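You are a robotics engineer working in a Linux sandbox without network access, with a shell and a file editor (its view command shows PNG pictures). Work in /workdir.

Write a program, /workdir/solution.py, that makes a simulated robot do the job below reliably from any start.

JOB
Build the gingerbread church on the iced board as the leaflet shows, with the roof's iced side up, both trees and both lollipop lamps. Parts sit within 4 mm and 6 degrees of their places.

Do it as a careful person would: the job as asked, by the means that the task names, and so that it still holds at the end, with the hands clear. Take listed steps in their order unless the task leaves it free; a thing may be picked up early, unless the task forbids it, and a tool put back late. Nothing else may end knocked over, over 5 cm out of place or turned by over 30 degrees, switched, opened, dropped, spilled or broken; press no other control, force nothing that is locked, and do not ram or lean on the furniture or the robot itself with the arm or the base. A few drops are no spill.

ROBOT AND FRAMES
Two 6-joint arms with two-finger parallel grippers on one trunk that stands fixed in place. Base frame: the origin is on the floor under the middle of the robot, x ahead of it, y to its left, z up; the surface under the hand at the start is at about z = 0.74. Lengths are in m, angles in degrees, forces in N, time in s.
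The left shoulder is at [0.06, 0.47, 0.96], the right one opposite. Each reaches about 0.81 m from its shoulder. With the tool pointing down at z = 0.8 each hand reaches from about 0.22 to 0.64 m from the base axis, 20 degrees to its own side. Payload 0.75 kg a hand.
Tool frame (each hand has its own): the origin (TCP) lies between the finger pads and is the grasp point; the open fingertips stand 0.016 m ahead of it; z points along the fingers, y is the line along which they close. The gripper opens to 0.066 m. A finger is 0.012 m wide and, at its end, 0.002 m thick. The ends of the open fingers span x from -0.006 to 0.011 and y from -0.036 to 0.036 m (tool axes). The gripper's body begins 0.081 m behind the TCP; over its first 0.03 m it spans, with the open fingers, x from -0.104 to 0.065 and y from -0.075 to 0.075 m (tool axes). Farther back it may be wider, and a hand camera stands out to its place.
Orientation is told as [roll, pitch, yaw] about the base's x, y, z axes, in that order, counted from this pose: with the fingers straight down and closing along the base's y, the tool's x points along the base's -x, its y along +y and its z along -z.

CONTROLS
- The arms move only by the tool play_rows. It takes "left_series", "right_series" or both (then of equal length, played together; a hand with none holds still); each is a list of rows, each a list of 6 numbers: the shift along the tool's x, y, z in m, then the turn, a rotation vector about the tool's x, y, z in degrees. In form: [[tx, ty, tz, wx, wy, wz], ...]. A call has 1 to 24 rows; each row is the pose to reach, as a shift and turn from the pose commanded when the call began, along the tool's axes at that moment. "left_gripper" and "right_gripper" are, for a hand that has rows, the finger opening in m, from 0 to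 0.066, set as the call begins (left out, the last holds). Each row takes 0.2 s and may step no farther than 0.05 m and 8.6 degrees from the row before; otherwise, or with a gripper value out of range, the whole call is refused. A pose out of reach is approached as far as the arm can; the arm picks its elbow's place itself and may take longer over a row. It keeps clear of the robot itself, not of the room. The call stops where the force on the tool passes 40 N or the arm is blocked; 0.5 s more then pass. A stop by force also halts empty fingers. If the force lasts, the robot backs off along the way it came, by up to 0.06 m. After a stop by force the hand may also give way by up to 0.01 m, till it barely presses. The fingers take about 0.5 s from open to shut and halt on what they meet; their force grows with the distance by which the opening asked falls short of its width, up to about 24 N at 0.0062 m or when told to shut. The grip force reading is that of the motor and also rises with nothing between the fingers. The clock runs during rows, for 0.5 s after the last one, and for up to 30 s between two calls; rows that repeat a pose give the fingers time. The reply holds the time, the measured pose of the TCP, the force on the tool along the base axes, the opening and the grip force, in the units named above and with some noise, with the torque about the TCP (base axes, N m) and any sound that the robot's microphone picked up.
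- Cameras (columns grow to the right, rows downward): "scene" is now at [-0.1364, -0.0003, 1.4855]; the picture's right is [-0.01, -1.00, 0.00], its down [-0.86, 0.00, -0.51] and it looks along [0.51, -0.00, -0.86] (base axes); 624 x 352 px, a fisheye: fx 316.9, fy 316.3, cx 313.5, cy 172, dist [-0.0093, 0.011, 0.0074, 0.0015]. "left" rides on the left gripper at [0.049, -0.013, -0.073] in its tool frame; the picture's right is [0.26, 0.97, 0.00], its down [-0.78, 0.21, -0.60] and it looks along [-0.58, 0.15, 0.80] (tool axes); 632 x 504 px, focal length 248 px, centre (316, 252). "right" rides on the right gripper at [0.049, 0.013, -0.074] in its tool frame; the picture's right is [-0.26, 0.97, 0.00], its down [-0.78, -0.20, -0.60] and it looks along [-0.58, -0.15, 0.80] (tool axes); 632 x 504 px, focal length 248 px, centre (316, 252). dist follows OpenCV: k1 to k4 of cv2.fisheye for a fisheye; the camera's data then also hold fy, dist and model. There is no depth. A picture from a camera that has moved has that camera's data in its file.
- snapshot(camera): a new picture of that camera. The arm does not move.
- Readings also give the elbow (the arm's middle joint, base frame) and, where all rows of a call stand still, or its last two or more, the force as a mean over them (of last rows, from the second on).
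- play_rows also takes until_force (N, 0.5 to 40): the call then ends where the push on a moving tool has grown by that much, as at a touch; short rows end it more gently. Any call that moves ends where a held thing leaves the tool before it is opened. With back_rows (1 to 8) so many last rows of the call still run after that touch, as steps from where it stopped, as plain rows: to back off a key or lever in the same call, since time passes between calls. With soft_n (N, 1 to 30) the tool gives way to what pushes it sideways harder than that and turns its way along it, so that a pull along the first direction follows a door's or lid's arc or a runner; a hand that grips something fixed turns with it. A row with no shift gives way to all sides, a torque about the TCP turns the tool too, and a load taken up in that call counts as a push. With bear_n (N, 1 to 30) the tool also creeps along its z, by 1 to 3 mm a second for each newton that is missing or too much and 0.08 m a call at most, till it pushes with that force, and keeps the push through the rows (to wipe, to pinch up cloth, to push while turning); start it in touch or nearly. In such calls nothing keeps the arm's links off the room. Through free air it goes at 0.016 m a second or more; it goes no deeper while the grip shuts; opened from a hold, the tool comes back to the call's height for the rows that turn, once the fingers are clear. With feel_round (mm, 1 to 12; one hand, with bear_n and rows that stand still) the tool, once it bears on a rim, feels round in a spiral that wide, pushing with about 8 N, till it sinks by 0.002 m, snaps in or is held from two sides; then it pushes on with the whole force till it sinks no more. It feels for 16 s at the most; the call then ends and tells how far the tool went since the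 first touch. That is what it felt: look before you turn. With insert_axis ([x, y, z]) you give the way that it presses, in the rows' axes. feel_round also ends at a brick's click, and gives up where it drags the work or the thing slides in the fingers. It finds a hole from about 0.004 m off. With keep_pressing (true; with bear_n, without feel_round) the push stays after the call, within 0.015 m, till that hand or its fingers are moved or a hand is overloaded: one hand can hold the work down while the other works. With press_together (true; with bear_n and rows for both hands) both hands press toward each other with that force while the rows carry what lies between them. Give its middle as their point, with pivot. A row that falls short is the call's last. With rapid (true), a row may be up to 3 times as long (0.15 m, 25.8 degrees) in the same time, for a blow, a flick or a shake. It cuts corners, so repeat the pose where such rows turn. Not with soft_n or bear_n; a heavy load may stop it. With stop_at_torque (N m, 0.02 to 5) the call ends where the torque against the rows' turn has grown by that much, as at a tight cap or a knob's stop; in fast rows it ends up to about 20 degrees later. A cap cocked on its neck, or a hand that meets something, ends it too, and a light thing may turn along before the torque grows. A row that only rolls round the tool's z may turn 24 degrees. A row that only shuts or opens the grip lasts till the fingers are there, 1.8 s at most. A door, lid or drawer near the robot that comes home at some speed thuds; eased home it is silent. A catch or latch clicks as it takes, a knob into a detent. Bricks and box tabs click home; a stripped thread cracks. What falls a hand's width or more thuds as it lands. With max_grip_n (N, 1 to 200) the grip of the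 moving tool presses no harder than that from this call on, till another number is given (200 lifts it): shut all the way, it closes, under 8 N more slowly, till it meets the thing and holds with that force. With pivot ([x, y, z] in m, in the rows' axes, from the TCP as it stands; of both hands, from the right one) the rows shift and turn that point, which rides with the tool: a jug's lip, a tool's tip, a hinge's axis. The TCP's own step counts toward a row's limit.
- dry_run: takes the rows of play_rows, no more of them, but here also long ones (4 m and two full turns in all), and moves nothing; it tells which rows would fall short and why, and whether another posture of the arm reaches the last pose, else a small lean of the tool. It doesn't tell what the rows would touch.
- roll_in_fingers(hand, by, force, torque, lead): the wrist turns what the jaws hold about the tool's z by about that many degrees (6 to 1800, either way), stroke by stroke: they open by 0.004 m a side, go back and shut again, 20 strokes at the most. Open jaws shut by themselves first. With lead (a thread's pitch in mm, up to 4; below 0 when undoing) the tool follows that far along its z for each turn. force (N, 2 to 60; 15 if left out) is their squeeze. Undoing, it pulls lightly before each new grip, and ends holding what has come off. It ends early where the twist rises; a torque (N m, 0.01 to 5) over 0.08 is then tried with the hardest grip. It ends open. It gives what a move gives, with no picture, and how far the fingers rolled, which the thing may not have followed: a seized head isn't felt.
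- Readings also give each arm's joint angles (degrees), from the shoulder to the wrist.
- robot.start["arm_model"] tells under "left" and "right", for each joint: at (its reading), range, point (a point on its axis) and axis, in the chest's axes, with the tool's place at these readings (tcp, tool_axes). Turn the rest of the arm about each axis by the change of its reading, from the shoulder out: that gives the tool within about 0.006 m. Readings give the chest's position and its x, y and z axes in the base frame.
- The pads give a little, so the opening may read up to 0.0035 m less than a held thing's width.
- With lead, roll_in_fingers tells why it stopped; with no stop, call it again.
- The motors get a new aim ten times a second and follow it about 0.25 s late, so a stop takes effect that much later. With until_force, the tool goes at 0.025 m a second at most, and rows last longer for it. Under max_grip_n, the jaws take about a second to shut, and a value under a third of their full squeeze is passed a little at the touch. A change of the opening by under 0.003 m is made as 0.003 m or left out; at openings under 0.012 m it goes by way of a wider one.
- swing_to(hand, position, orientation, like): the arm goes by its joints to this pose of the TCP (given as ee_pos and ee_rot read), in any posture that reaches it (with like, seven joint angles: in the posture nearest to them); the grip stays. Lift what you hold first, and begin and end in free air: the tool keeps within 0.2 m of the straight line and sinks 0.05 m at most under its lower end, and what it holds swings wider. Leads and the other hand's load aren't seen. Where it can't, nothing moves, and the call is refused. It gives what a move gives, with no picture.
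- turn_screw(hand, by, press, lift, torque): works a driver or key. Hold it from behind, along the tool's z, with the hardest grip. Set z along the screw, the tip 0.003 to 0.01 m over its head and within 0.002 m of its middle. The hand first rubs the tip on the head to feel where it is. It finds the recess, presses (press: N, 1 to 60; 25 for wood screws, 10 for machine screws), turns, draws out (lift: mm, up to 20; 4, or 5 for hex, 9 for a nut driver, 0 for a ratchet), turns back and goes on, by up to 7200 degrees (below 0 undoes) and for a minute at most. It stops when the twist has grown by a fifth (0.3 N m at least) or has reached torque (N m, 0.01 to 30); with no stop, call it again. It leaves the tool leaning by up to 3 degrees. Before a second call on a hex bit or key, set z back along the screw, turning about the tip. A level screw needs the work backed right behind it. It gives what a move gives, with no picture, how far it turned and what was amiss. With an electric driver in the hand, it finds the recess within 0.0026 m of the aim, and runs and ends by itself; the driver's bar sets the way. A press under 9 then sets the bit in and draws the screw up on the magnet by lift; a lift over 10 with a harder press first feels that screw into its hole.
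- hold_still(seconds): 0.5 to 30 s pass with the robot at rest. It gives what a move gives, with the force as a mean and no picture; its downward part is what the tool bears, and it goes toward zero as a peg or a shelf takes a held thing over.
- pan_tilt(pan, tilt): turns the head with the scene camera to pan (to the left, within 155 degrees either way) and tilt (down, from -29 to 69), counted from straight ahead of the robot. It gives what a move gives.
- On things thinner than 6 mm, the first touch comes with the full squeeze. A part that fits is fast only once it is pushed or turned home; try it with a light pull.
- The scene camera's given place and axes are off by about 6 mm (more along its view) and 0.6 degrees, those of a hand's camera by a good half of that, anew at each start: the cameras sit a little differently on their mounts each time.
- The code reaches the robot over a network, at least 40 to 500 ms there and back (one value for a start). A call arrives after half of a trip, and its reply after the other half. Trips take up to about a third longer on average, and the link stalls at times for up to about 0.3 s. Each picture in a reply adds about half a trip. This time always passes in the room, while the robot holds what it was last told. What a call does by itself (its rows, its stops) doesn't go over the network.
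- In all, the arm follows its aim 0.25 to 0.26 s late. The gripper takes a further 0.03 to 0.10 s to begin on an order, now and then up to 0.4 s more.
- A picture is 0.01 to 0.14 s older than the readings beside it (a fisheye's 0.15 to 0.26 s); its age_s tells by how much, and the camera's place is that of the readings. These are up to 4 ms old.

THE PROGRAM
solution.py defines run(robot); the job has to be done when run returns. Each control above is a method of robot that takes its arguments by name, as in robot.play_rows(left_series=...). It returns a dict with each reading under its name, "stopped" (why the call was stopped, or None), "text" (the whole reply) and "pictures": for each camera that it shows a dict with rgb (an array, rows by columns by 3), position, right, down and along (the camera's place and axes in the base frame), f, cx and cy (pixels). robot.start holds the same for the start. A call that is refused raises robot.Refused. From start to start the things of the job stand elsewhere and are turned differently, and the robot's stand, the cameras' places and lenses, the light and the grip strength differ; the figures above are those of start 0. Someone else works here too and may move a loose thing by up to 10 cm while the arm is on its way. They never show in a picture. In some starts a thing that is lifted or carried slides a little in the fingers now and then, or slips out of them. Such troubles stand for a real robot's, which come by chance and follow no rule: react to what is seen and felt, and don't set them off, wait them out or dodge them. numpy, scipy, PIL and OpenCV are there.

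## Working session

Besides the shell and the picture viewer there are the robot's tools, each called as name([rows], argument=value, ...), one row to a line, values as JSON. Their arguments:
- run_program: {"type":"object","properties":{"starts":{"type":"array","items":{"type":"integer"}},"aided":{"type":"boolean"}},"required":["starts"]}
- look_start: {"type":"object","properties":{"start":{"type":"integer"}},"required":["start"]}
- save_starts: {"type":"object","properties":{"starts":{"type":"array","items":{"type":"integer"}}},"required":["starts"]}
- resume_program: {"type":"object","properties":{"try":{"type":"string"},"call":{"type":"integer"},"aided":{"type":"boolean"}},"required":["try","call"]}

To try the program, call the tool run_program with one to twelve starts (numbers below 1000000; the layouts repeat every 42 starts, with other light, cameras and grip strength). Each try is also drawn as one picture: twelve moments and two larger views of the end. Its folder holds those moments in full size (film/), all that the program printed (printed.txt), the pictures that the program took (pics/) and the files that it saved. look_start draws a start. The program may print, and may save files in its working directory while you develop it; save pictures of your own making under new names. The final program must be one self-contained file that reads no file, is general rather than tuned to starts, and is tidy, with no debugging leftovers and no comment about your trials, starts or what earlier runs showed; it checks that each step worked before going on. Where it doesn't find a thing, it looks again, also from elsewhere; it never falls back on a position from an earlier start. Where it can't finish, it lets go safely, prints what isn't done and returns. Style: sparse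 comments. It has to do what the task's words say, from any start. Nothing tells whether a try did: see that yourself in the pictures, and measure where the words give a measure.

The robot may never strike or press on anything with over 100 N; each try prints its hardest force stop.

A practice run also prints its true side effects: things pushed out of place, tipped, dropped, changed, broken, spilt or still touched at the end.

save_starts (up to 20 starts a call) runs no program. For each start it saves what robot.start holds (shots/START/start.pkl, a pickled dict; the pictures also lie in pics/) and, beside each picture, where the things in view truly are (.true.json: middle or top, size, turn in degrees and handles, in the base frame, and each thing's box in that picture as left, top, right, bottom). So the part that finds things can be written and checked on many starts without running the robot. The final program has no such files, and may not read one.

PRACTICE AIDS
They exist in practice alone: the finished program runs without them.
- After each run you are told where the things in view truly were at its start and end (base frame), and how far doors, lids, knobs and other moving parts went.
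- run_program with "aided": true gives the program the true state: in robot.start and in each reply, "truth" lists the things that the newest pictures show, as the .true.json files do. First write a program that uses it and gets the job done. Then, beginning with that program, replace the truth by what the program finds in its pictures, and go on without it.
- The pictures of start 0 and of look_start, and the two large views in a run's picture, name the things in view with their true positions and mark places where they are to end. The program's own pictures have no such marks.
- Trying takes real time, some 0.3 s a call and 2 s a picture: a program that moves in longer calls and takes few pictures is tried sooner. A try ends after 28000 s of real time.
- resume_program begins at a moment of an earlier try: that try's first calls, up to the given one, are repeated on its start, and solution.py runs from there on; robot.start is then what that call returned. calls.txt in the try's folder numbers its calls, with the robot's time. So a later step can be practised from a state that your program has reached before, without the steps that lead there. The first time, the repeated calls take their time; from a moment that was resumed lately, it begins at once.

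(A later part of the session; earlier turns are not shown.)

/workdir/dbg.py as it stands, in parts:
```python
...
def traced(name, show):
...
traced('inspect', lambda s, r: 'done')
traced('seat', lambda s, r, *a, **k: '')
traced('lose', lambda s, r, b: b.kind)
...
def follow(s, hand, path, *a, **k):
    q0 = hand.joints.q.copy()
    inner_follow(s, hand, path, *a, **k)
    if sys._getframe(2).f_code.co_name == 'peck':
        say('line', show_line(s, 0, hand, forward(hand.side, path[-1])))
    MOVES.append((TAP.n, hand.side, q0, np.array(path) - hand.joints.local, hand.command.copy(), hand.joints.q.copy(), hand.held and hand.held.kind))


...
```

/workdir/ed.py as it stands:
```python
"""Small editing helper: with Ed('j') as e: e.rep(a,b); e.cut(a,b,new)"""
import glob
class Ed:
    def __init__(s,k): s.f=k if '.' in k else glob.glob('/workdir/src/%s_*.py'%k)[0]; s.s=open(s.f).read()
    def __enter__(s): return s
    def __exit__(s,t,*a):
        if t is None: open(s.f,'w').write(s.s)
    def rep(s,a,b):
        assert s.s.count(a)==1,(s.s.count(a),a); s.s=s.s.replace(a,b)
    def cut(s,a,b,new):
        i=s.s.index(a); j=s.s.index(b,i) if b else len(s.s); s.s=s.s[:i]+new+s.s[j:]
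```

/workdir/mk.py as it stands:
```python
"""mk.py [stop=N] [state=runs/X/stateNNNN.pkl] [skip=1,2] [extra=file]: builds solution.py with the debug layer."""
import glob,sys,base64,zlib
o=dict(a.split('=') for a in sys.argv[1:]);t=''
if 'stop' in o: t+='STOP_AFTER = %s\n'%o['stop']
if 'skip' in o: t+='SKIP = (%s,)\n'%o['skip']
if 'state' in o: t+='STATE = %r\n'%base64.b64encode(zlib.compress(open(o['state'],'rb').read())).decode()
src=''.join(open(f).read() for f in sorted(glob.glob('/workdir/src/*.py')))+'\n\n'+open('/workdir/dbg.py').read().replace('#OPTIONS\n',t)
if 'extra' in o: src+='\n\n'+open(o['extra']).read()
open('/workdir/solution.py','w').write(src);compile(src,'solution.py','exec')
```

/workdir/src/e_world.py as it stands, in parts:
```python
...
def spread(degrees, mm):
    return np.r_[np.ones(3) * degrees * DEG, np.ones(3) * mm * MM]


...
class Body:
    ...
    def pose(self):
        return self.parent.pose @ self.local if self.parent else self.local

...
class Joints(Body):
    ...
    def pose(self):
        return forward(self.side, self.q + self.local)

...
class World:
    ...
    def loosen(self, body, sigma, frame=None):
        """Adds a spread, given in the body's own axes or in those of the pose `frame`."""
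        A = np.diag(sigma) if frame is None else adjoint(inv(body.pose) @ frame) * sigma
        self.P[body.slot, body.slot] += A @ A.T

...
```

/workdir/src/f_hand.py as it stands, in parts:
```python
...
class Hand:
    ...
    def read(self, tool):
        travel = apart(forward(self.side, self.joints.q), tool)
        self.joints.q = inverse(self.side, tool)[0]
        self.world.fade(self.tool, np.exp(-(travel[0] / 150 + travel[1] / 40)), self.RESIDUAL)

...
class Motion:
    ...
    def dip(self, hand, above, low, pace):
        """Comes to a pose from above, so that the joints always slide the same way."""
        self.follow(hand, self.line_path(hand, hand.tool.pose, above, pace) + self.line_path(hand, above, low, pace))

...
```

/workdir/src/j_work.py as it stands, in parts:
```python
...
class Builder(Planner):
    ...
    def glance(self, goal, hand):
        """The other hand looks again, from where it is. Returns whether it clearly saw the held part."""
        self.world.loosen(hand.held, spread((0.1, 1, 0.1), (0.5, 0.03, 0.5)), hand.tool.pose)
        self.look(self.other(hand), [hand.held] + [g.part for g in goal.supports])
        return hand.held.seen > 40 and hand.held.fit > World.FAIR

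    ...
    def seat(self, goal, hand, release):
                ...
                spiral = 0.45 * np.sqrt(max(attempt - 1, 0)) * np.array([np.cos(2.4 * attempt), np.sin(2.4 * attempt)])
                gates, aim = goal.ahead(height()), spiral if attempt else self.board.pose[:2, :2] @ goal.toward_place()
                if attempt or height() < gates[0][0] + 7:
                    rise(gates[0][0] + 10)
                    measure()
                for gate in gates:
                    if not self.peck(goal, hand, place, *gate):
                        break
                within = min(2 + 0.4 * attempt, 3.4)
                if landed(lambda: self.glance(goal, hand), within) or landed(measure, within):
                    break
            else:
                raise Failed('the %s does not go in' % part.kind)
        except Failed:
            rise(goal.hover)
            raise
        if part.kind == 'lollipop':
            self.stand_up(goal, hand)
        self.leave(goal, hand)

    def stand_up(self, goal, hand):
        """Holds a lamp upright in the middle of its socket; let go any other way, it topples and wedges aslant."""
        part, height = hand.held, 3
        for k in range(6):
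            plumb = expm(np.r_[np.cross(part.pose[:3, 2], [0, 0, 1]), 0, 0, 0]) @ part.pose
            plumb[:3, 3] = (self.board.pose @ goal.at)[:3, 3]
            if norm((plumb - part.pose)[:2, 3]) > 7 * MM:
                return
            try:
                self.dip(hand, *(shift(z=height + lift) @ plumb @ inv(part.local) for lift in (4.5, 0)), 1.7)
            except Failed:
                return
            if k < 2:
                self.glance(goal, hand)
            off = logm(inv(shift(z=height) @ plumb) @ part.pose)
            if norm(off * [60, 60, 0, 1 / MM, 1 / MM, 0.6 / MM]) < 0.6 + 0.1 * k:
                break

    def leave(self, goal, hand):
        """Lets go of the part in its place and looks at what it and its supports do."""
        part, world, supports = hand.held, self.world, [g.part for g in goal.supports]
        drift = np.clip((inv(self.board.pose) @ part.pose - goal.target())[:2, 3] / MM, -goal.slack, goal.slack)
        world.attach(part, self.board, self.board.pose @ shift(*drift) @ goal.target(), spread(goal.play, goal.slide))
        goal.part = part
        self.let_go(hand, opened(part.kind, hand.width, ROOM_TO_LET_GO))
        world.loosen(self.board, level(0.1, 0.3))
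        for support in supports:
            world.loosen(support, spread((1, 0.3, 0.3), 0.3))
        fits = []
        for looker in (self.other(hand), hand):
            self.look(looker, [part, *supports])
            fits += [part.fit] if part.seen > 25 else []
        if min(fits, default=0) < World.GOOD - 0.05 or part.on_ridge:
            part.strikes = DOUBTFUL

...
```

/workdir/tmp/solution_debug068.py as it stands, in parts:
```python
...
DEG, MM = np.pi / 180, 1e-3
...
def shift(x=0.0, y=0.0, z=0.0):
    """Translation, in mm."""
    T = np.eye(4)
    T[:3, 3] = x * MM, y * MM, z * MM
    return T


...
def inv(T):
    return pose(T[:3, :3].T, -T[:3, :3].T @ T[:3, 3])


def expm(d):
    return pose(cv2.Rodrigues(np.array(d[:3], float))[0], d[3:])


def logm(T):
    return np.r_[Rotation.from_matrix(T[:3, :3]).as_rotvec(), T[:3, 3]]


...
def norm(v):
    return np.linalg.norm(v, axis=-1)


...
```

```bash
cd /workdir; cp -r src bak/src_077; cat > tmp/e4.py <<'E'
from ed import Ed
s=open('src/j_work.py').read()
a,b=s.index("    def stand_up("),s.index("    def leave(")
s=s[:a]+'''    def centre(self, goal, hand):
        """Holds a part upright in the very middle of its place, lest a lamp wedge aslant or the tower's play add up."""
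        part = hand.held
        height, rise, lever = (3, 4.5, 60) if part.kind == 'lollipop' else (0.8, 3, 15)
        for k in range(6):
            plumb = expm(np.r_[np.cross(part.pose[:3, 2], [0, 0, 1]), 0, 0, 0]) @ part.pose
            plumb[:3, 3] = (self.board.pose @ goal.at)[:3, 3]
            off = logm(inv(shift(z=height) @ plumb) @ part.pose)
            if norm(off * [lever, lever, 0, 1 / MM, 1 / MM, 0.6 / MM]) < 0.5 + 0.1 * k + 0.3 * (lever < 60) or norm(off[3:5]) > 7 * MM:
                return
            try:
                self.dip(hand, *(shift(z=height + lift) @ plumb @ inv(part.local) for lift in (rise, 0)), 1.7)
            except Failed:
                return
            if k < 2:
                self.glance(goal, hand)

'''+s[b:]
s=s.replace("height, rise, lever = (3, 4.5, 60) if part.kind == 'lollipop' else (0.8, 3, 15)","height, rise, lever, near = (3, 4.5, 60, 0.5) if part.kind == 'lollipop' else (0.8, 3, 15, 0.8)").replace("< 0.5 + 0.1 * k + 0.3 * (lever < 60) or","< near + 0.1 * k or")
s=s.replace("self.stand_up(","self.centre(")
open('src/j_work.py','w').write(s)
with Ed('j') as e:
    e.rep("""                within = min(2 + 0.4 * attempt, 3.4)
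""","""                within = min(2 + 0.4 * attempt, 3.4)
                if part.kind in ('cap', 'spire') and height() < within + 1 and attempt < 3:
                    self.centre(goal, hand)
""")
    e.rep("world.loosen(support, spread((1, 0.3, 0.3), 0.3))","world.loosen(support, spread((1, 0.3, 0.3), (0.8, 0.8, 0.3) if support.kind == 'cap' else 0.3))")
s=open('dbg.py').read()
s=s.replace("co_name == 'peck'","co_name in ('peck', 'centre')").replace("traced('seat',","traced('centre', lambda s, r, g, h: '%s %s' % (g.kind, (inv(s.board.pose) @ h.held.pose - g.at)[:3, 3] / MM))\ntraced('seat',")
open('dbg.py','w').write(s)
E
export PYTHONPATH=.:$PYTHONPATH; python3 tmp/e4.py; grep -n "centre" src/j_work.py; sed -n '/def centre/,/def leave/p' src/j_work.py; sed -n '/def follow/,/def dip/p' src/f_hand.py; head -30 fake2.py
```

```text
367:                    self.centre(goal, hand)
376:            self.centre(goal, hand)
379:    def centre(self, goal, hand):
431:                self.centre(goal, hand)
    def centre(self, goal, hand):
        """Holds a part upright in the very middle of its place, lest a lamp wedge aslant or the tower's play add up."""
        part = hand.held
        height, rise, lever, near = (3, 4.5, 60, 0.5) if part.kind == 'lollipop' else (0.8, 3, 15, 0.8)
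        for k in range(6):
            plumb = expm(np.r_[np.cross(part.pose[:3, 2], [0, 0, 1]), 0, 0, 0]) @ part.pose
            plumb[:3, 3] = (self.board.pose @ goal.at)[:3, 3]
            off = logm(inv(shift(z=height) @ plumb) @ part.pose)
            if norm(off * [lever, lever, 0, 1 / MM, 1 / MM, 0.6 / MM]) < near + 0.1 * k or norm(off[3:5]) > 7 * MM:
                return
            try:
                self.dip(hand, *(shift(z=height + lift) @ plumb @ inv(part.local) for lift in (rise, 0)), 1.7)
            except Failed:
                return
            if k < 2:
                self.glance(goal, hand)

    def leave(self, goal, hand):
    def follow(self, hand, path, hold=1, **options):
        """Plays true joint angles, leading each joint by its sag and by its drag the way it is going."""
        path = np.array([hand.q, *path]) - hand.joints.local
        direction, commands, turning = np.zeros(6), [], path[0].copy()
        for k in range(1, len(path)):
            ahead = path[min(k + 1, len(path) - 1)] - path[k - 1]
            new = np.where(np.abs(ahead) > 0.02 * DEG, np.sign(ahead), direction)
            turning, direction = np.where(new != direction, path[k - 1], turning), new
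            commands.append(path[k] + dot(hand.lead_terms(path[k], direction), hand.lead))
        self.play(hand, commands + commands[-1:] * hold, **options)
        hand.learn(direction, hand.joints.q - turning)

    def joint_path(self, hand, corners, pace):
        path = []
        for a, b in zip([hand.q] + corners, corners):
            poses = [forward(hand.side, a + t * (b - a)) for t in np.linspace(0, 1, 7)]
            mm, degrees = 6 * np.max([apart(A, B) for A, B in zip(poses, poses[1:])], axis=0)
            path += [a + t * (b - a) for t in eased(max(mm / pace, max(degrees, np.abs(b - a).max() / DEG) / 7))]
        return path

    def line_path(self, hand, A, B, pace):
        mm, degrees = apart(A, B)
        path, margin = hand.solve(np.array([between(A, B, t) for t in eased(max(mm / pace, degrees / 4))]))
        if margin.min() < -5 or np.abs(np.diff([hand.q, *path], axis=0)).max() > 25 * DEG:
            raise Failed('a straight move is out of reach')
        return list(path)

    def line(self, hand, T, pace=12, **options):
        self.follow(hand, self.line_path(hand, hand.tool.pose, T, pace), **options)

    def dip(self, hand, above, low, pace):
"""fake.py from a real run's first checkpoint. Usage: fake2.py FIRST_GOAL RUN_startS ... (goals before FIRST are teleported)"""
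from fake import *
def dry(run,first=0):
    f=sorted(glob.glob(f'runs/{run}/state*.pkl'))[0];st=pickle.load(open(f,'rb'))
    B=Dry(int(run.split('start')[1])%42);W=B.world
    for h in B.hands: B.anchor(h,B.home(h))
    for b,(parent,local,known) in zip(W.bodies,st['bodies']):
        if b in B.things: b.parent,b.local,b.known=None if parent is None else W.bodies[parent],local,known
    B.leaflet_anchor=st['own']['leaflet_anchor'];B.surveyed=True
    for p in B.parts[-4:]:
        if p.known and p.kind=='lollipop' and abs(p.pose[2,2])<.5:
            O=Obstacles([(B.trays[0].shape,B.trays[0].pose),(TABLE_TOP,EYE)]);T=p.pose
            for _ in range(2):
                a,b=[apply(T,np.array([0,0,z*MM])) for z in (2,58)];ends=[]
                for c,r in ((a,2.05),(b,8.9)):
                    on=B.trays[0].shape.distance(apply(inv(B.trays[0].pose),np.r_[c[:2],B.trays[0].pose[2,3]-2*MM][None]))[0]<0
                    ends.append(np.r_[c[:2],(B.trays[0].pose[2,3] if on else TABLE)+r*MM])
                z=unit(ends[1]-ends[0]);x=unit(np.cross([0,0,1],z));T=pose(np.c_[x,np.cross(z,x),z],ends[0]-2*MM*z)
            while O.clearance(p.shape.skin,T,3)<-.3+O.clearance(p.shape.skin,shift(z=0)@T,3)*0-p.shape.skin[:,3].max()/MM: T=shift(z=.5)@T
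            p.local=T
    for g in B.goals[:first]:
        p=next(p for p in B.parts if p.kind==g.kind and p.parent is not B.board);W.attach(p,B.board,B.board.pose@g.at,spread(.1,.1));g.part=p;p.known=True
    return B
if __name__=='__main__':
    first=int(sys.argv[1])
    for run in sys.argv[2:]:
        t=time.time();B=dry(run,first)
        info=' '.join('%s'%(apply(inv(B.trays[0].pose),p.middle)*1000).round() if p.known else 'UNKNOWN '+p.kind for p in B.parts[-4:] if p.kind=='lollipop' or not p.known)
        try:
            for g in B.goals[first:]: B.tidy_up();B.install(g)
```

```bash
cd /workdir && diff bak/src_077/j_work.py src/j_work.py; python3 mk.py && python3 -c "import ast;ast.parse(open('solution.py').read());print('ok')" && wc -l solution.py
```

```text
365a366,367
>                 if part.kind in ('cap', 'spire') and height() < within + 1 and attempt < 3:
>                     self.centre(goal, hand)
374c376
<             self.stand_up(goal, hand)
---
>             self.centre(goal, hand)
377,379c379,382
<     def stand_up(self, goal, hand):
<         """Holds a lamp upright in the middle of its socket; let go any other way, it topples and wedges aslant."""
<         part, height = hand.held, 3
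---
>     def centre(self, goal, hand):
>         """Holds a part upright in the very middle of its place, lest a lamp wedge aslant or the tower's play add up."""
>         part = hand.held
>         height, rise, lever, near = (3, 4.5, 60, 0.5) if part.kind == 'lollipop' else (0.8, 3, 15, 0.8)
383c386,387
<             if norm((plumb - part.pose)[:2, 3]) > 7 * MM:
---
>             off = logm(inv(shift(z=height) @ plumb) @ part.pose)
>             if norm(off * [lever, lever, 0, 1 / MM, 1 / MM, 0.6 / MM]) < near + 0.1 * k or norm(off[3:5]) > 7 * MM:
386c390
<                 self.dip(hand, *(shift(z=height + lift) @ plumb @ inv(part.local) for lift in (4.5, 0)), 1.7)
---
>                 self.dip(hand, *(shift(z=height + lift) @ plumb @ inv(part.local) for lift in (rise, 0)), 1.7)
391,393d394
<             off = logm(inv(shift(z=height) @ plumb) @ part.pose)
<             if norm(off * [60, 60, 0, 1 / MM, 1 / MM, 0.6 / MM]) < 0.6 + 0.1 * k:
<                 break
404c405
<             world.loosen(support, spread((1, 0.3, 0.3), 0.3))
---
>             world.loosen(support, spread((1, 0.3, 0.3), (0.8, 0.8, 0.3) if support.kind == 'cap' else 0.3))
430c431
<                 self.stand_up(goal, hand)
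---
>                 self.centre(goal, hand)
ok
2528 solution.py
```

run_program(starts=[264,265,266,267,268,269,270,271,272,273,274,275])

```text
start 264: the program ran to its end; ended at 2724 s after 1120 calls; force stops 0; side effects: none; picture: runs/078_start264/film.png
truly, at the start (base frame, m): iced cake board middle [0.405, 0.13, 0.751], turned -90.0 degrees; gingerbread gable middle [0.46, 0.53, 0.804], turned 0.0 degrees; nave wall middle [0.46, 0.396, 0.781], turned 0.0 degrees; roof panel middle [0.29, 0.53, 0.785], turned 0.0 degrees; tower wall middle [0.467, -0.072, 0.81], turned 0.0 degrees; tower wall middle [0.467, -0.206, 0.81], turned 0.0 degrees; cookie tree half middle [0.352, -0.072, 0.779], turned 0.0 degrees; cookie tree half middle [0.352, -0.206, 0.785], turned 0.0 degrees; lollipop middle [0.297, 0.302, 0.75], turned -1.0 degrees; gingerbread gable middle [0.46, 0.464, 0.804], turned 0.0 degrees; nave wall middle [0.46, 0.33, 0.781], turned 0.0 degrees; roof panel middle [0.29, 0.464, 0.785], turned 0.0 degrees; tower wall middle [0.467, -0.138, 0.81], turned 0.0 degrees; tower wall middle [0.467, -0.272, 0.81], turned 0.0 degrees; cookie tree half middle [0.352, -0.138, 0.779], turned 0.0 degrees; cookie tree half middle [0.352, -0.272, 0.785], turned 0.0 degrees
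truly, at the end (base frame, m): iced cake board middle [0.357, 0.131, 0.751], turned -90.0 degrees; gingerbread gable middle [0.388, 0.031, 0.806], turned -180.0 degrees; nave wall middle [0.348, 0.086, 0.783], turned -90.0 degrees; roof panel middle [0.358, 0.084, 0.836], turned -90.0 degrees; tower wall middle [0.387, 0.185, 0.812], turned 1.0 degrees; tower wall middle [0.407, 0.206, 0.812], turned -90.0 degrees; cookie tree half middle [0.29, 0.111, 0.781], turned 90.0 degrees; cookie tree half middle [0.29, 0.111, 0.787], turned 0.0 degrees; lollipop middle [0.289, 0.24, 0.784], turned -74.0 degrees; gingerbread gable middle [0.388, 0.141, 0.806], turned 0.0 degrees; roof panel middle [0.418, 0.085, 0.836], turned 90.0 degrees; tower wall middle [0.386, 0.225, 0.812], turned -179.0 degrees; tower wall middle [0.365, 0.205, 0.812], turned -89.0 degrees; cookie tree half middle [0.29, 0.032, 0.781], turned -90.0 degrees; cookie tree half middle [0.29, 0.032, 0.787], turned -180.0 degrees; lollipop middle [0.289, 0.183, 0.784], turned -179.0 degrees
Trying again: the cap is not where it was
calls 1120 real 2378 s cpu 381

start 265: the program ran to its end; ended at 2962 s after 1151 calls; force stops 0; side effects: none; picture: runs/078_start265/film.png
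truly, at the start (base frame, m): iced cake board middle [0.462, 0.029, 0.751], turned -91.0 degrees; gingerbread gable middle [0.56, 0.43, 0.804], turned 0.0 degrees; nave wall middle [0.56, 0.296, 0.781], turned 0.0 degrees; roof panel middle [0.39, 0.43, 0.785], turned 0.0 degrees; tower wall middle [0.591, -0.174, 0.81], turned 4.0 degrees; tower wall middle [0.599, -0.308, 0.81], turned 4.0 degrees; cookie tree half middle [0.476, -0.182, 0.779], turned 4.0 degrees; cookie tree half middle [0.485, -0.316, 0.785], turned 4.0 degrees; lollipop middle [0.338, 0.212, 0.757], turned -77.0 degrees; gingerbread gable middle [0.56, 0.364, 0.804], turned 0.0 degrees; nave wall middle [0.56, 0.23, 0.781], turned 0.0 degrees; roof panel middle [0.39, 0.364, 0.785], turned 0.0 degrees; tower wall middle [0.595, -0.24, 0.81], turned 4.0 degrees; tower wall middle [0.604, -0.374, 0.81], turned 4.0 degrees; cookie tree half middle [0.48, -0.248, 0.779], turned 4.0 degrees; cookie tree half middle [0.489, -0.381, 0.785], turned 4.0 degrees
truly, at the end (base frame, m): iced cake board middle [0.389, 0.051, 0.751], turned -85.0 degrees; gingerbread gable middle [0.427, -0.046, 0.806], turned -175.0 degrees; nave wall middle [0.382, 0.005, 0.783], turned -85.0 degrees; roof panel middle [0.393, 0.003, 0.836], turned -85.0 degrees; tower wall middle [0.415, 0.107, 0.812], turned -175.0 degrees; tower wall middle [0.433, 0.129, 0.812], turned 95.0 degrees; cookie tree half middle [0.323, 0.025, 0.781], turned 95.0 degrees; cookie tree half middle [0.322, 0.026, 0.787], turned -175.0 degrees; lollipop middle [0.317, 0.098, 0.784], turned 143.0 degrees; gingerbread gable middle [0.418, 0.063, 0.806], turned -175.0 degrees; nave wall middle [0.461, 0.012, 0.783], turned -85.0 degrees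; roof panel middle [0.452, 0.007, 0.836], turned 95.0 degrees; tower wall middle [0.412, 0.148, 0.812], turned -175.0 degrees; tower wall middle [0.394, 0.125, 0.812], turned 94.0 degrees; cookie tree half middle [0.33, -0.052, 0.781], turned 95.0 degrees; cookie tree half middle [0.33, -0.051, 0.787], turned 5.0 degrees
calls 1151 real 2475 s cpu 387

start 266: the program ran to its end; ended at 2618 s after 1071 calls; force stops 0; side effects: none; picture: runs/078_start266/film.png
truly, at the start (base frame, m): iced cake board middle [0.459, -0.025, 0.751], turned -89.0 degrees; gingerbread gable middle [0.51, 0.38, 0.804], turned 0.0 degrees; nave wall middle [0.51, 0.246, 0.781], turned 0.0 degrees; roof panel middle [0.34, 0.38, 0.785], turned 0.0 degrees; tower wall middle [0.532, -0.215, 0.81], turned 1.0 degrees; tower wall middle [0.534, -0.349, 0.81], turned 1.0 degrees; cookie tree half middle [0.417, -0.216, 0.779], turned 1.0 degrees; cookie tree half middle [0.419, -0.35, 0.785], turned 1.0 degrees; lollipop middle [0.361, 0.123, 0.749], turned 100.0 degrees; gingerbread gable middle [0.51, 0.314, 0.804], turned 0.0 degrees; nave wall middle [0.51, 0.18, 0.781], turned 0.0 degrees; roof panel middle [0.34, 0.314, 0.785], turned 0.0 degrees; tower wall middle [0.533, -0.281, 0.81], turned 1.0 degrees; tower wall middle [0.534, -0.415, 0.81], turned 1.0 degrees; cookie tree half middle [0.418, -0.282, 0.779], turned 1.0 degrees; cookie tree half middle [0.419, -0.416, 0.785], turned 1.0 degrees
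truly, at the end (base frame, m): iced cake board middle [0.362, -0.023, 0.751], turned -88.0 degrees; gingerbread gable middle [0.395, -0.122, 0.806], turned 2.0 degrees; nave wall middle [0.353, -0.067, 0.783], turned -88.0 degrees; roof panel middle [0.364, -0.069, 0.836], turned -88.0 degrees; tower wall middle [0.391, 0.033, 0.812], turned 3.0 degrees; cookie tree half middle [0.295, -0.045, 0.781], turned -87.0 degrees; cookie tree half middle [0.295, -0.046, 0.787], turned 2.0 degrees; lollipop middle [0.29, 0.085, 0.784], turned 169.0 degrees; nave wall middle [0.433, -0.066, 0.783], turned -88.0 degrees; roof panel middle [0.423, -0.067, 0.836], turned 92.0 degrees; tower wall middle [0.389, 0.073, 0.812], turned 4.0 degrees; tower wall middle [0.371, 0.052, 0.812], turned 92.0 degrees; cookie tree half middle [0.298, -0.124, 0.781], turned -88.0 degrees; cookie tree half middle [0.297, -0.124, 0.787], turned 2.0 degrees; lollipop middle [0.292, 0.027, 0.784], turned 108.0 degrees; peppermint stick middle [0.394, -0.066, 0.868], turned 92.0 degrees
calls 1071 real 2288 s cpu 363

start 267: the program ran to its end; ended at 3356 s after 1263 calls; force stops 0; side effects: none; picture: runs/078_start267/film.png
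truly, at the start (base frame, m): iced cake board middle [0.435, 0.077, 0.751], turned -91.0 degrees; gingerbread gable middle [0.51, 0.48, 0.804], turned 0.0 degrees; nave wall middle [0.51, 0.346, 0.781], turned 0.0 degrees; roof panel middle [0.34, 0.48, 0.785], turned 0.0 degrees; tower wall middle [0.525, -0.119, 0.81], turned 5.0 degrees; tower wall middle [0.535, -0.253, 0.81], turned 5.0 degrees; cookie tree half middle [0.41, -0.129, 0.779], turned 5.0 degrees; cookie tree half middle [0.421, -0.262, 0.785], turned 5.0 degrees; lollipop middle [0.307, 0.314, 0.757], turned -75.0 degrees; gingerbread gable middle [0.51, 0.414, 0.804], turned 0.0 degrees; nave wall middle [0.51, 0.28, 0.781], turned 0.0 degrees; roof panel middle [0.34, 0.414, 0.785], turned 0.0 degrees; tower wall middle [0.53, -0.185, 0.81], turned 5.0 degrees; tower wall middle [0.541, -0.319, 0.81], turned 5.0 degrees; cookie tree half middle [0.415, -0.194, 0.779], turned 5.0 degrees; cookie tree half middle [0.426, -0.328, 0.785], turned 5.0 degrees
truly, at the end (base frame, m): iced cake board middle [0.353, 0.078, 0.751], turned -92.0 degrees; gingerbread gable middle [0.379, -0.024, 0.806], turned 178.0 degrees; nave wall middle [0.342, 0.033, 0.783], turned 88.0 degrees; roof panel middle [0.351, 0.032, 0.836], turned -92.0 degrees; tower wall middle [0.384, 0.131, 0.812], turned 179.0 degrees; tower wall middle [0.405, 0.151, 0.812], turned 87.0 degrees; cookie tree half middle [0.284, 0.06, 0.781], turned -91.0 degrees; cookie tree half middle [0.285, 0.061, 0.787], turned -1.0 degrees; lollipop middle [0.289, 0.19, 0.784], turned 9.0 degrees; gingerbread gable middle [0.382, 0.086, 0.806], turned -2.0 degrees; roof panel middle [0.411, 0.031, 0.836], turned 88.0 degrees; tower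 wall middle [0.386, 0.171, 0.812], turned 178.0 degrees; tower wall middle [0.364, 0.152, 0.812], turned -92.0 degrees; cookie tree half middle [0.282, -0.018, 0.781], turned -92.0 degrees; cookie tree half middle [0.282, -0.017, 0.787], turned -2.0 degrees; lollipop middle [0.286, 0.132, 0.784], turned 46.0 degrees
calls 1263 real 2790 s cpu 439

start 268: the program ran to its end; ended at 2527 s after 1050 calls; force stops 0; side effects: none; picture: runs/078_start268/film.png
truly, at the start (base frame, m): iced cake board middle [0.422, -0.062, 0.751], turned -92.0 degrees; gingerbread gable middle [0.46, 0.33, 0.804], turned 0.0 degrees; nave wall middle [0.46, 0.196, 0.781], turned 0.0 degrees; roof panel middle [0.29, 0.33, 0.785], turned 0.0 degrees; tower wall middle [0.495, -0.27, 0.81], turned 0.0 degrees; tower wall middle [0.495, -0.404, 0.81], turned 0.0 degrees; cookie tree half middle [0.38, -0.27, 0.779], turned 0.0 degrees; cookie tree half middle [0.38, -0.404, 0.785], turned 0.0 degrees; lollipop middle [0.389, 0.391, 0.749], turned 75.0 degrees; gingerbread gable middle [0.46, 0.264, 0.804], turned 0.0 degrees; nave wall middle [0.46, 0.13, 0.781], turned 0.0 degrees; roof panel middle [0.29, 0.264, 0.785], turned 0.0 degrees; tower wall middle [0.495, -0.336, 0.81], turned 0.0 degrees; tower wall middle [0.495, -0.47, 0.81], turned 0.0 degrees; cookie tree half middle [0.38, -0.336, 0.779], turned 0.0 degrees; cookie tree half middle [0.38, -0.47, 0.785], turned 0.0 degrees
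truly, at the end (base frame, m): iced cake board middle [0.353, -0.062, 0.751], turned -91.0 degrees; gingerbread gable middle [0.381, -0.162, 0.806], turned -1.0 degrees; nave wall middle [0.342, -0.107, 0.783], turned -91.0 degrees; roof panel middle [0.353, -0.105, 0.836], turned -91.0 degrees; tower wall middle [0.384, -0.008, 0.812], turned 0.0 degrees; tower wall middle [0.405, 0.012, 0.812], turned 90.0 degrees; cookie tree half middle [0.285, -0.08, 0.781], turned -91.0 degrees; cookie tree half middle [0.286, -0.081, 0.787], turned -1.0 degrees; lollipop middle [0.287, 0.049, 0.784], turned 179.0 degrees; gingerbread gable middle [0.383, -0.052, 0.806], turned -1.0 degrees; nave wall middle [0.422, -0.108, 0.783], turned -91.0 degrees; roof panel middle [0.412, -0.106, 0.836], turned 89.0 degrees; tower wall middle [0.384, 0.032, 0.812], turned 0.0 degrees; tower wall middle [0.364, 0.012, 0.812], turned -89.0 degrees; cookie tree half middle [0.284, -0.159, 0.781], turned -91.0 degrees; cookie tree half middle [0.284, -0.159, 0.787], turned -1.0 degrees
calls 1050 real 2265 s cpu 357

start 269: the program ran to its end; ended at 2855 s after 1136 calls; force stops 0; side effects: none; picture: runs/078_start269/film.png
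truly, at the start (base frame, m): iced cake board middle [0.423, 0.229, 0.751], turned -86.0 degrees; gingerbread gable middle [0.46, 0.63, 0.804], turned 0.0 degrees; nave wall middle [0.46, 0.496, 0.781], turned 0.0 degrees; roof panel middle [0.29, 0.63, 0.785], turned 0.0 degrees; tower wall middle [0.472, 0.03, 0.81], turned 3.0 degrees; tower wall middle [0.479, -0.103, 0.81], turned 3.0 degrees; cookie tree half middle [0.357, 0.024, 0.779], turned 3.0 degrees; cookie tree half middle [0.364, -0.11, 0.785], turned 3.0 degrees; gingerbread gable middle [0.46, 0.564, 0.804], turned 0.0 degrees; nave wall middle [0.46, 0.43, 0.781], turned 0.0 degrees; roof panel middle [0.29, 0.564, 0.785], turned 0.0 degrees; tower wall middle [0.475, -0.036, 0.81], turned 3.0 degrees; tower wall middle [0.483, -0.169, 0.81], turned 3.0 degrees; cookie tree half middle [0.36, -0.042, 0.779], turned 3.0 degrees; cookie tree half middle [0.368, -0.176, 0.785], turned 3.0 degrees; lollipop middle [0.361, 0.431, 0.757], turned 18.0 degrees
truly, at the end (base frame, m): iced cake board middle [0.356, 0.231, 0.751], turned -84.0 degrees; gingerbread gable middle [0.396, 0.135, 0.806], turned 6.0 degrees; nave wall middle [0.35, 0.185, 0.783], turned -84.0 degrees; roof panel middle [0.361, 0.187, 0.836], turned -84.0 degrees; tower wall middle [0.38, 0.288, 0.812], turned -175.0 degrees; tower wall middle [0.397, 0.31, 0.812], turned -84.0 degrees; cookie tree half middle [0.289, 0.205, 0.781], turned 96.0 degrees; cookie tree half middle [0.289, 0.205, 0.787], turned -174.0 degrees; lollipop middle [0.277, 0.335, 0.784], turned -13.0 degrees; gingerbread gable middle [0.385, 0.244, 0.806], turned 6.0 degrees; roof panel middle [0.42, 0.191, 0.836], turned 96.0 degrees; tower wall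 middle [0.376, 0.328, 0.812], turned 5.0 degrees; tower wall middle [0.357, 0.307, 0.812], turned -85.0 degrees; cookie tree half middle [0.297, 0.127, 0.781], turned 96.0 degrees; cookie tree half middle [0.296, 0.127, 0.787], turned 6.0 degrees; lollipop middle [0.283, 0.275, 0.784], turned 141.0 degrees
calls 1136 real 2478 s cpu 380

start 270: the program ran to its end; ended at 2905 s after 1086 calls; force stops 0; side effects: none; picture: runs/078_start270/film.png
truly, at the start (base frame, m): iced cake board middle [0.386, 0.13, 0.751], turned -177.0 degrees; gingerbread gable middle [0.46, 0.53, 0.804], turned 0.0 degrees; nave wall middle [0.46, 0.396, 0.781], turned 0.0 degrees; roof panel middle [0.29, 0.53, 0.785], turned 0.0 degrees; tower wall middle [0.492, -0.072, 0.81], turned 2.0 degrees; tower wall middle [0.496, -0.205, 0.81], turned 2.0 degrees; cookie tree half middle [0.377, -0.075, 0.779], turned 2.0 degrees; cookie tree half middle [0.381, -0.209, 0.785], turned 2.0 degrees; gingerbread gable middle [0.46, 0.464, 0.804], turned 0.0 degrees; nave wall middle [0.46, 0.33, 0.781], turned 0.0 degrees; roof panel middle [0.29, 0.464, 0.785], turned 0.0 degrees; tower wall middle [0.494, -0.138, 0.81], turned 2.0 degrees; tower wall middle [0.498, -0.271, 0.81], turned 2.0 degrees; cookie tree half middle [0.379, -0.141, 0.779], turned 2.0 degrees; cookie tree half middle [0.383, -0.275, 0.785], turned 2.0 degrees; lollipop middle [0.347, 0.311, 0.751], turned 7.0 degrees
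truly, at the end (base frame, m): iced cake board middle [0.353, 0.131, 0.751], turned -176.0 degrees; gingerbread gable middle [0.255, 0.095, 0.806], turned -86.0 degrees; roof panel middle [0.309, 0.128, 0.836], turned -176.0 degrees; tower wall middle [0.41, 0.105, 0.812], turned 93.0 degrees; tower wall middle [0.431, 0.086, 0.812], turned -177.0 degrees; cookie tree half middle [0.328, 0.198, 0.781], turned 4.0 degrees; cookie tree half middle [0.329, 0.198, 0.787], turned 94.0 degrees; gingerbread gable middle [0.364, 0.102, 0.806], turned -86.0 degrees; roof panel middle [0.311, 0.069, 0.836], turned 4.0 degrees; tower wall middle [0.45, 0.108, 0.812], turned 93.0 degrees; tower wall middle [0.43, 0.126, 0.812], turned -177.0 degrees; cookie tree half middle [0.25, 0.193, 0.781], turned 3.0 degrees; cookie tree half middle [0.251, 0.193, 0.787], turned -88.0 degrees; peppermint stick middle [0.31, 0.099, 0.868], turned -176.0 degrees; tower cap middle [0.429, 0.106, 0.878], turned -87.0 degrees; waffle cone middle [0.43, 0.106, 0.921], turned -73.0 degrees
calls 1086 real 2392 s cpu 381

start 271: the program ran to its end; ended at 3133 s after 1131 calls; force stops 0; side effects: none; picture: runs/078_start271/film.png
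truly, at the start (base frame, m): iced cake board middle [0.421, 0.118, 0.751], turned -177.0 degrees; gingerbread gable middle [0.46, 0.53, 0.804], turned 0.0 degrees; nave wall middle [0.46, 0.396, 0.781], turned 0.0 degrees; roof panel middle [0.29, 0.53, 0.785], turned 0.0 degrees; tower wall middle [0.511, -0.063, 0.81], turned 0.0 degrees; tower wall middle [0.511, -0.197, 0.81], turned 0.0 degrees; cookie tree half middle [0.396, -0.062, 0.779], turned 0.0 degrees; cookie tree half middle [0.396, -0.196, 0.785], turned 0.0 degrees; lollipop middle [0.275, 0.368, 0.757], turned 87.0 degrees; gingerbread gable middle [0.46, 0.464, 0.804], turned 0.0 degrees; nave wall middle [0.46, 0.33, 0.781], turned 0.0 degrees; roof panel middle [0.29, 0.464, 0.785], turned 0.0 degrees; tower wall middle [0.511, -0.129, 0.81], turned 0.0 degrees; tower wall middle [0.511, -0.263, 0.81], turned 0.0 degrees; cookie tree half middle [0.396, -0.128, 0.779], turned 0.0 degrees; cookie tree half middle [0.396, -0.262, 0.785], turned 0.0 degrees
truly, at the end (base frame, m): iced cake board middle [0.352, 0.118, 0.751], turned -176.0 degrees; gingerbread gable middle [0.255, 0.081, 0.806], turned -86.0 degrees; roof panel middle [0.307, 0.115, 0.836], turned -176.0 degrees; tower wall middle [0.409, 0.091, 0.812], turned 93.0 degrees; tower wall middle [0.43, 0.07, 0.812], turned -177.0 degrees; cookie tree half middle [0.327, 0.184, 0.781], turned 3.0 degrees; cookie tree half middle [0.328, 0.184, 0.787], turned 93.0 degrees; lollipop middle [0.458, 0.193, 0.784], turned -31.0 degrees; gingerbread gable middle [0.365, 0.089, 0.806], turned -86.0 degrees; roof panel middle [0.311, 0.055, 0.836], turned 4.0 degrees; tower wall middle [0.449, 0.093, 0.812], turned 93.0 degrees;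 tower wall middle [0.428, 0.111, 0.812], turned -176.0 degrees; cookie tree half middle [0.249, 0.18, 0.781], turned 4.0 degrees; cookie tree half middle [0.25, 0.18, 0.787], turned -85.0 degrees; lollipop middle [0.399, 0.189, 0.784], turned -145.0 degrees; peppermint stick middle [0.308, 0.085, 0.868], turned -176.0 degrees
calls 1131 real 2511 s cpu 365

start 272: the program ran to its end; ended at 1639 s after 698 calls; force stops 0; side effects: none; picture: runs/078_start272/film.png
truly, at the start (base frame, m): iced cake board middle [0.453, 0.106, 0.751], turned -4.0 degrees; gingerbread gable middle [0.51, 0.53, 0.804], turned 0.0 degrees; nave wall middle [0.51, 0.396, 0.781], turned 0.0 degrees; roof panel middle [0.34, 0.53, 0.785], turned 0.0 degrees; tower wall middle [0.545, -0.07, 0.81], turned 0.0 degrees; tower wall middle [0.545, -0.204, 0.81], turned 0.0 degrees; cookie tree half middle [0.43, -0.07, 0.779], turned 0.0 degrees; cookie tree half middle [0.43, -0.204, 0.785], turned 0.0 degrees; lollipop middle [0.286, 0.363, 0.757], turned 75.0 degrees; gingerbread gable middle [0.51, 0.464, 0.804], turned 0.0 degrees; nave wall middle [0.51, 0.33, 0.781], turned 0.0 degrees; roof panel middle [0.34, 0.464, 0.785], turned 0.0 degrees; tower wall middle [0.545, -0.136, 0.81], turned 0.0 degrees; tower wall middle [0.545, -0.27, 0.81], turned 0.0 degrees; cookie tree half middle [0.43, -0.136, 0.779], turned 0.0 degrees; cookie tree half middle [0.43, -0.27, 0.785], turned 0.0 degrees
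truly, at the end (base frame, m): iced cake board middle [0.397, 0.108, 0.751], turned -5.0 degrees; gingerbread gable middle [0.5, 0.128, 0.806], turned 85.0 degrees; roof panel middle [0.444, 0.104, 0.836], turned -5.0 degrees; tower wall middle [0.345, 0.142, 0.812], turned 85.0 degrees; tower wall middle [0.327, 0.164, 0.812], turned -7.0 degrees; cookie tree half middle [0.41, 0.037, 0.781], turned -5.0 degrees; cookie tree half middle [0.43, -0.204, 0.785], turned 0.0 degrees; lollipop middle [0.285, 0.361, 0.757], turned 75.0 degrees; gingerbread gable middle [0.39, 0.138, 0.806], turned 85.0 degrees; roof panel middle [0.449, 0.163, 0.836], turned 175.0 degrees; tower wall middle [0.306, 0.147, 0.812], turned 85.0 degrees; tower wall middle [0.323, 0.125, 0.812], turned -7.0 degrees; cookie tree half middle [0.43, -0.136, 0.779], turned 0.0 degrees; cookie tree half middle [0.43, -0.27, 0.785], turned 0.0 degrees; lollipop middle [0.481, 0.563, 0.757], turned -72.0 degrees; peppermint stick middle [0.447, 0.133, 0.868], turned 175.0 degrees
Trying again: no way to carry the lower tree half
Trying again: no way to carry the lower tree half
Trying again: no way to carry the lower tree half
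Trying again: no way to carry the lower tree half
Trying again: no way to carry the lower tree half
Trying again: no way to carry the lower tree half
Trying again: no way to carry the lower tree half
Giving up: the lower tree half could not be put in its place
Not done: lower tree half is not in its place.
Not done: upper tree half is not in its place.
Not done: upper tree half is not in its place.
Not done: lollipop is not in its place.
Not done: lollipop is not in its place.
calls 698 real 1354 s cpu 204

start 273: the program ran to its end; ended at 2802 s after 1155 calls; force stops 0; side effects: none; picture: runs/078_start273/film.png
truly, at the start (base frame, m): iced cake board middle [0.405, 0.13, 0.751], turned -90.0 degrees; gingerbread gable middle [0.46, 0.53, 0.804], turned 0.0 degrees; nave wall middle [0.46, 0.396, 0.781], turned 0.0 degrees; roof panel middle [0.29, 0.53, 0.785], turned 0.0 degrees; tower wall middle [0.497, -0.061, 0.81], turned 1.0 degrees; tower wall middle [0.5, -0.194, 0.81], turned 1.0 degrees; cookie tree half middle [0.382, -0.063, 0.779], turned 1.0 degrees; cookie tree half middle [0.385, -0.197, 0.785], turned 1.0 degrees; lollipop middle [0.328, 0.305, 0.751], turned -155.0 degrees; gingerbread gable middle [0.46, 0.464, 0.804], turned 0.0 degrees; nave wall middle [0.46, 0.33, 0.781], turned 0.0 degrees; roof panel middle [0.29, 0.464, 0.785], turned 0.0 degrees; tower wall middle [0.499, -0.126, 0.81], turned 1.0 degrees; tower wall middle [0.502, -0.26, 0.81], turned 1.0 degrees; cookie tree half middle [0.384, -0.129, 0.779], turned 1.0 degrees; cookie tree half middle [0.387, -0.263, 0.785], turned 1.0 degrees
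truly, at the end (base frame, m): iced cake board middle [0.35, 0.13, 0.751], turned -90.0 degrees; gingerbread gable middle [0.38, 0.03, 0.806], turned -180.0 degrees; nave wall middle [0.339, 0.085, 0.783], turned -90.0 degrees; roof panel middle [0.35, 0.085, 0.836], turned -90.0 degrees; tower wall middle [0.38, 0.185, 0.812], turned 180.0 degrees; tower wall middle [0.399, 0.204, 0.812], turned 89.0 degrees; cookie tree half middle [0.281, 0.111, 0.781], turned 90.0 degrees; cookie tree half middle [0.281, 0.111, 0.787], turned -179.0 degrees; lollipop middle [0.282, 0.24, 0.784], turned 62.0 degrees; gingerbread gable middle [0.379, 0.14, 0.806], turned 0.0 degrees; roof panel middle [0.409, 0.085, 0.836], turned 90.0 degrees; tower wall middle [0.381, 0.224, 0.812], turned -1.0 degrees; tower wall middle [0.36, 0.205, 0.812], turned 90.0 degrees; cookie tree half middle [0.28, 0.032, 0.781], turned -90.0 degrees; cookie tree half middle [0.28, 0.033, 0.787], turned 179.0 degrees; lollipop middle [0.282, 0.182, 0.784], turned -165.0 degrees
Trying again: the fingers missed the lollipop
Trying again: the fingers missed the lollipop
calls 1155 real 2333 s cpu 378

start 274: the program ran to its end; ended at 2341 s after 974 calls; force stops 0; side effects: none; picture: runs/078_start274/film.png
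truly, at the start (base frame, m): iced cake board middle [0.466, -0.018, 0.751], turned -94.0 degrees; gingerbread gable middle [0.51, 0.38, 0.804], turned 0.0 degrees; nave wall middle [0.51, 0.246, 0.781], turned 0.0 degrees; roof panel middle [0.34, 0.38, 0.785], turned 0.0 degrees; tower wall middle [0.532, -0.219, 0.81], turned 6.0 degrees; tower wall middle [0.545, -0.352, 0.81], turned 6.0 degrees; cookie tree half middle [0.418, -0.23, 0.779], turned 6.0 degrees; cookie tree half middle [0.431, -0.364, 0.785], turned 6.0 degrees; lollipop middle [0.313, 0.179, 0.757], turned -171.0 degrees; gingerbread gable middle [0.51, 0.314, 0.804], turned 0.0 degrees; nave wall middle [0.51, 0.18, 0.781], turned 0.0 degrees; roof panel middle [0.34, 0.314, 0.785], turned 0.0 degrees; tower wall middle [0.539, -0.285, 0.81], turned 6.0 degrees; tower wall middle [0.552, -0.418, 0.81], turned 6.0 degrees; cookie tree half middle [0.424, -0.296, 0.779], turned 6.0 degrees; cookie tree half middle [0.437, -0.429, 0.785], turned 6.0 degrees
truly, at the end (base frame, m): iced cake board middle [0.352, -0.019, 0.751], turned -92.0 degrees; gingerbread gable middle [0.378, -0.12, 0.806], turned 178.0 degrees; nave wall middle [0.341, -0.064, 0.783], turned -93.0 degrees; roof panel middle [0.351, -0.064, 0.836], turned -93.0 degrees; tower wall middle [0.384, 0.035, 0.812], turned -2.0 degrees; tower wall middle [0.406, 0.055, 0.812], turned 87.0 degrees; cookie tree half middle [0.283, -0.037, 0.781], turned 88.0 degrees; cookie tree half middle [0.283, -0.037, 0.787], turned -3.0 degrees; lollipop middle [0.286, 0.036, 0.784], turned 12.0 degrees; gingerbread gable middle [0.383, -0.01, 0.806], turned -3.0 degrees; nave wall middle [0.419, -0.067, 0.783], turned -92.0 degrees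; roof panel middle [0.41, -0.068, 0.836], turned 87.0 degrees; tower wall middle [0.386, 0.076, 0.812], turned -2.0 degrees; tower wall middle [0.365, 0.057, 0.812], turned 87.0 degrees; cookie tree half middle [0.28, -0.115, 0.781], turned -92.0 degrees; cookie tree half middle [0.28, -0.115, 0.787], turned -2.0 degrees
calls 974 real 1972 s cpu 342

start 275: the program ran to its end; ended at 2551 s after 1052 calls; force stops 0; side effects: none; picture: runs/078_start275/film.png
truly, at the start (base frame, m): iced cake board middle [0.505, 0.23, 0.751], turned -90.0 degrees; gingerbread gable middle [0.56, 0.63, 0.804], turned 0.0 degrees; nave wall middle [0.56, 0.496, 0.781], turned 0.0 degrees; roof panel middle [0.39, 0.63, 0.785], turned 0.0 degrees; tower wall middle [0.604, 0.038, 0.81], turned 2.0 degrees; tower wall middle [0.609, -0.096, 0.81], turned 2.0 degrees; cookie tree half middle [0.489, 0.033, 0.779], turned 2.0 degrees; cookie tree half middle [0.494, -0.1, 0.785], turned 2.0 degrees; lollipop middle [0.438, 0.402, 0.757], turned 160.0 degrees; gingerbread gable middle [0.56, 0.564, 0.804], turned 0.0 degrees; nave wall middle [0.56, 0.43, 0.781], turned 0.0 degrees; roof panel middle [0.39, 0.564, 0.785], turned 0.0 degrees; tower wall middle [0.606, -0.028, 0.81], turned 2.0 degrees; tower wall middle [0.611, -0.162, 0.81], turned 2.0 degrees; cookie tree half middle [0.491, -0.033, 0.779], turned 2.0 degrees; cookie tree half middle [0.497, -0.166, 0.785], turned 2.0 degrees
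truly, at the end (base frame, m): iced cake board middle [0.394, 0.23, 0.751], turned -90.0 degrees; gingerbread gable middle [0.423, 0.131, 0.806], turned 0.0 degrees; nave wall middle [0.382, 0.187, 0.783], turned -90.0 degrees; roof panel middle [0.393, 0.185, 0.836], turned -90.0 degrees; tower wall middle [0.423, 0.286, 0.812], turned 0.0 degrees; tower wall middle [0.441, 0.305, 0.812], turned 90.0 degrees; cookie tree half middle [0.325, 0.211, 0.781], turned 91.0 degrees; cookie tree half middle [0.326, 0.21, 0.787], turned -179.0 degrees; lollipop middle [0.326, 0.282, 0.784], turned 145.0 degrees; gingerbread gable middle [0.423, 0.241, 0.806], turned 0.0 degrees; roof panel middle [0.453, 0.186, 0.836], turned 90.0 degrees; tower wall middle [0.422, 0.326, 0.812], turned 179.0 degrees; tower wall middle [0.403, 0.305, 0.812], turned -89.0 degrees; cookie tree half middle [0.327, 0.131, 0.781], turned 91.0 degrees; cookie tree half middle [0.327, 0.131, 0.787], turned -175.0 degrees; lollipop middle [0.325, 0.339, 0.784], turned 32.0 degrees
calls 1052 real 2166 s cpu 333
```

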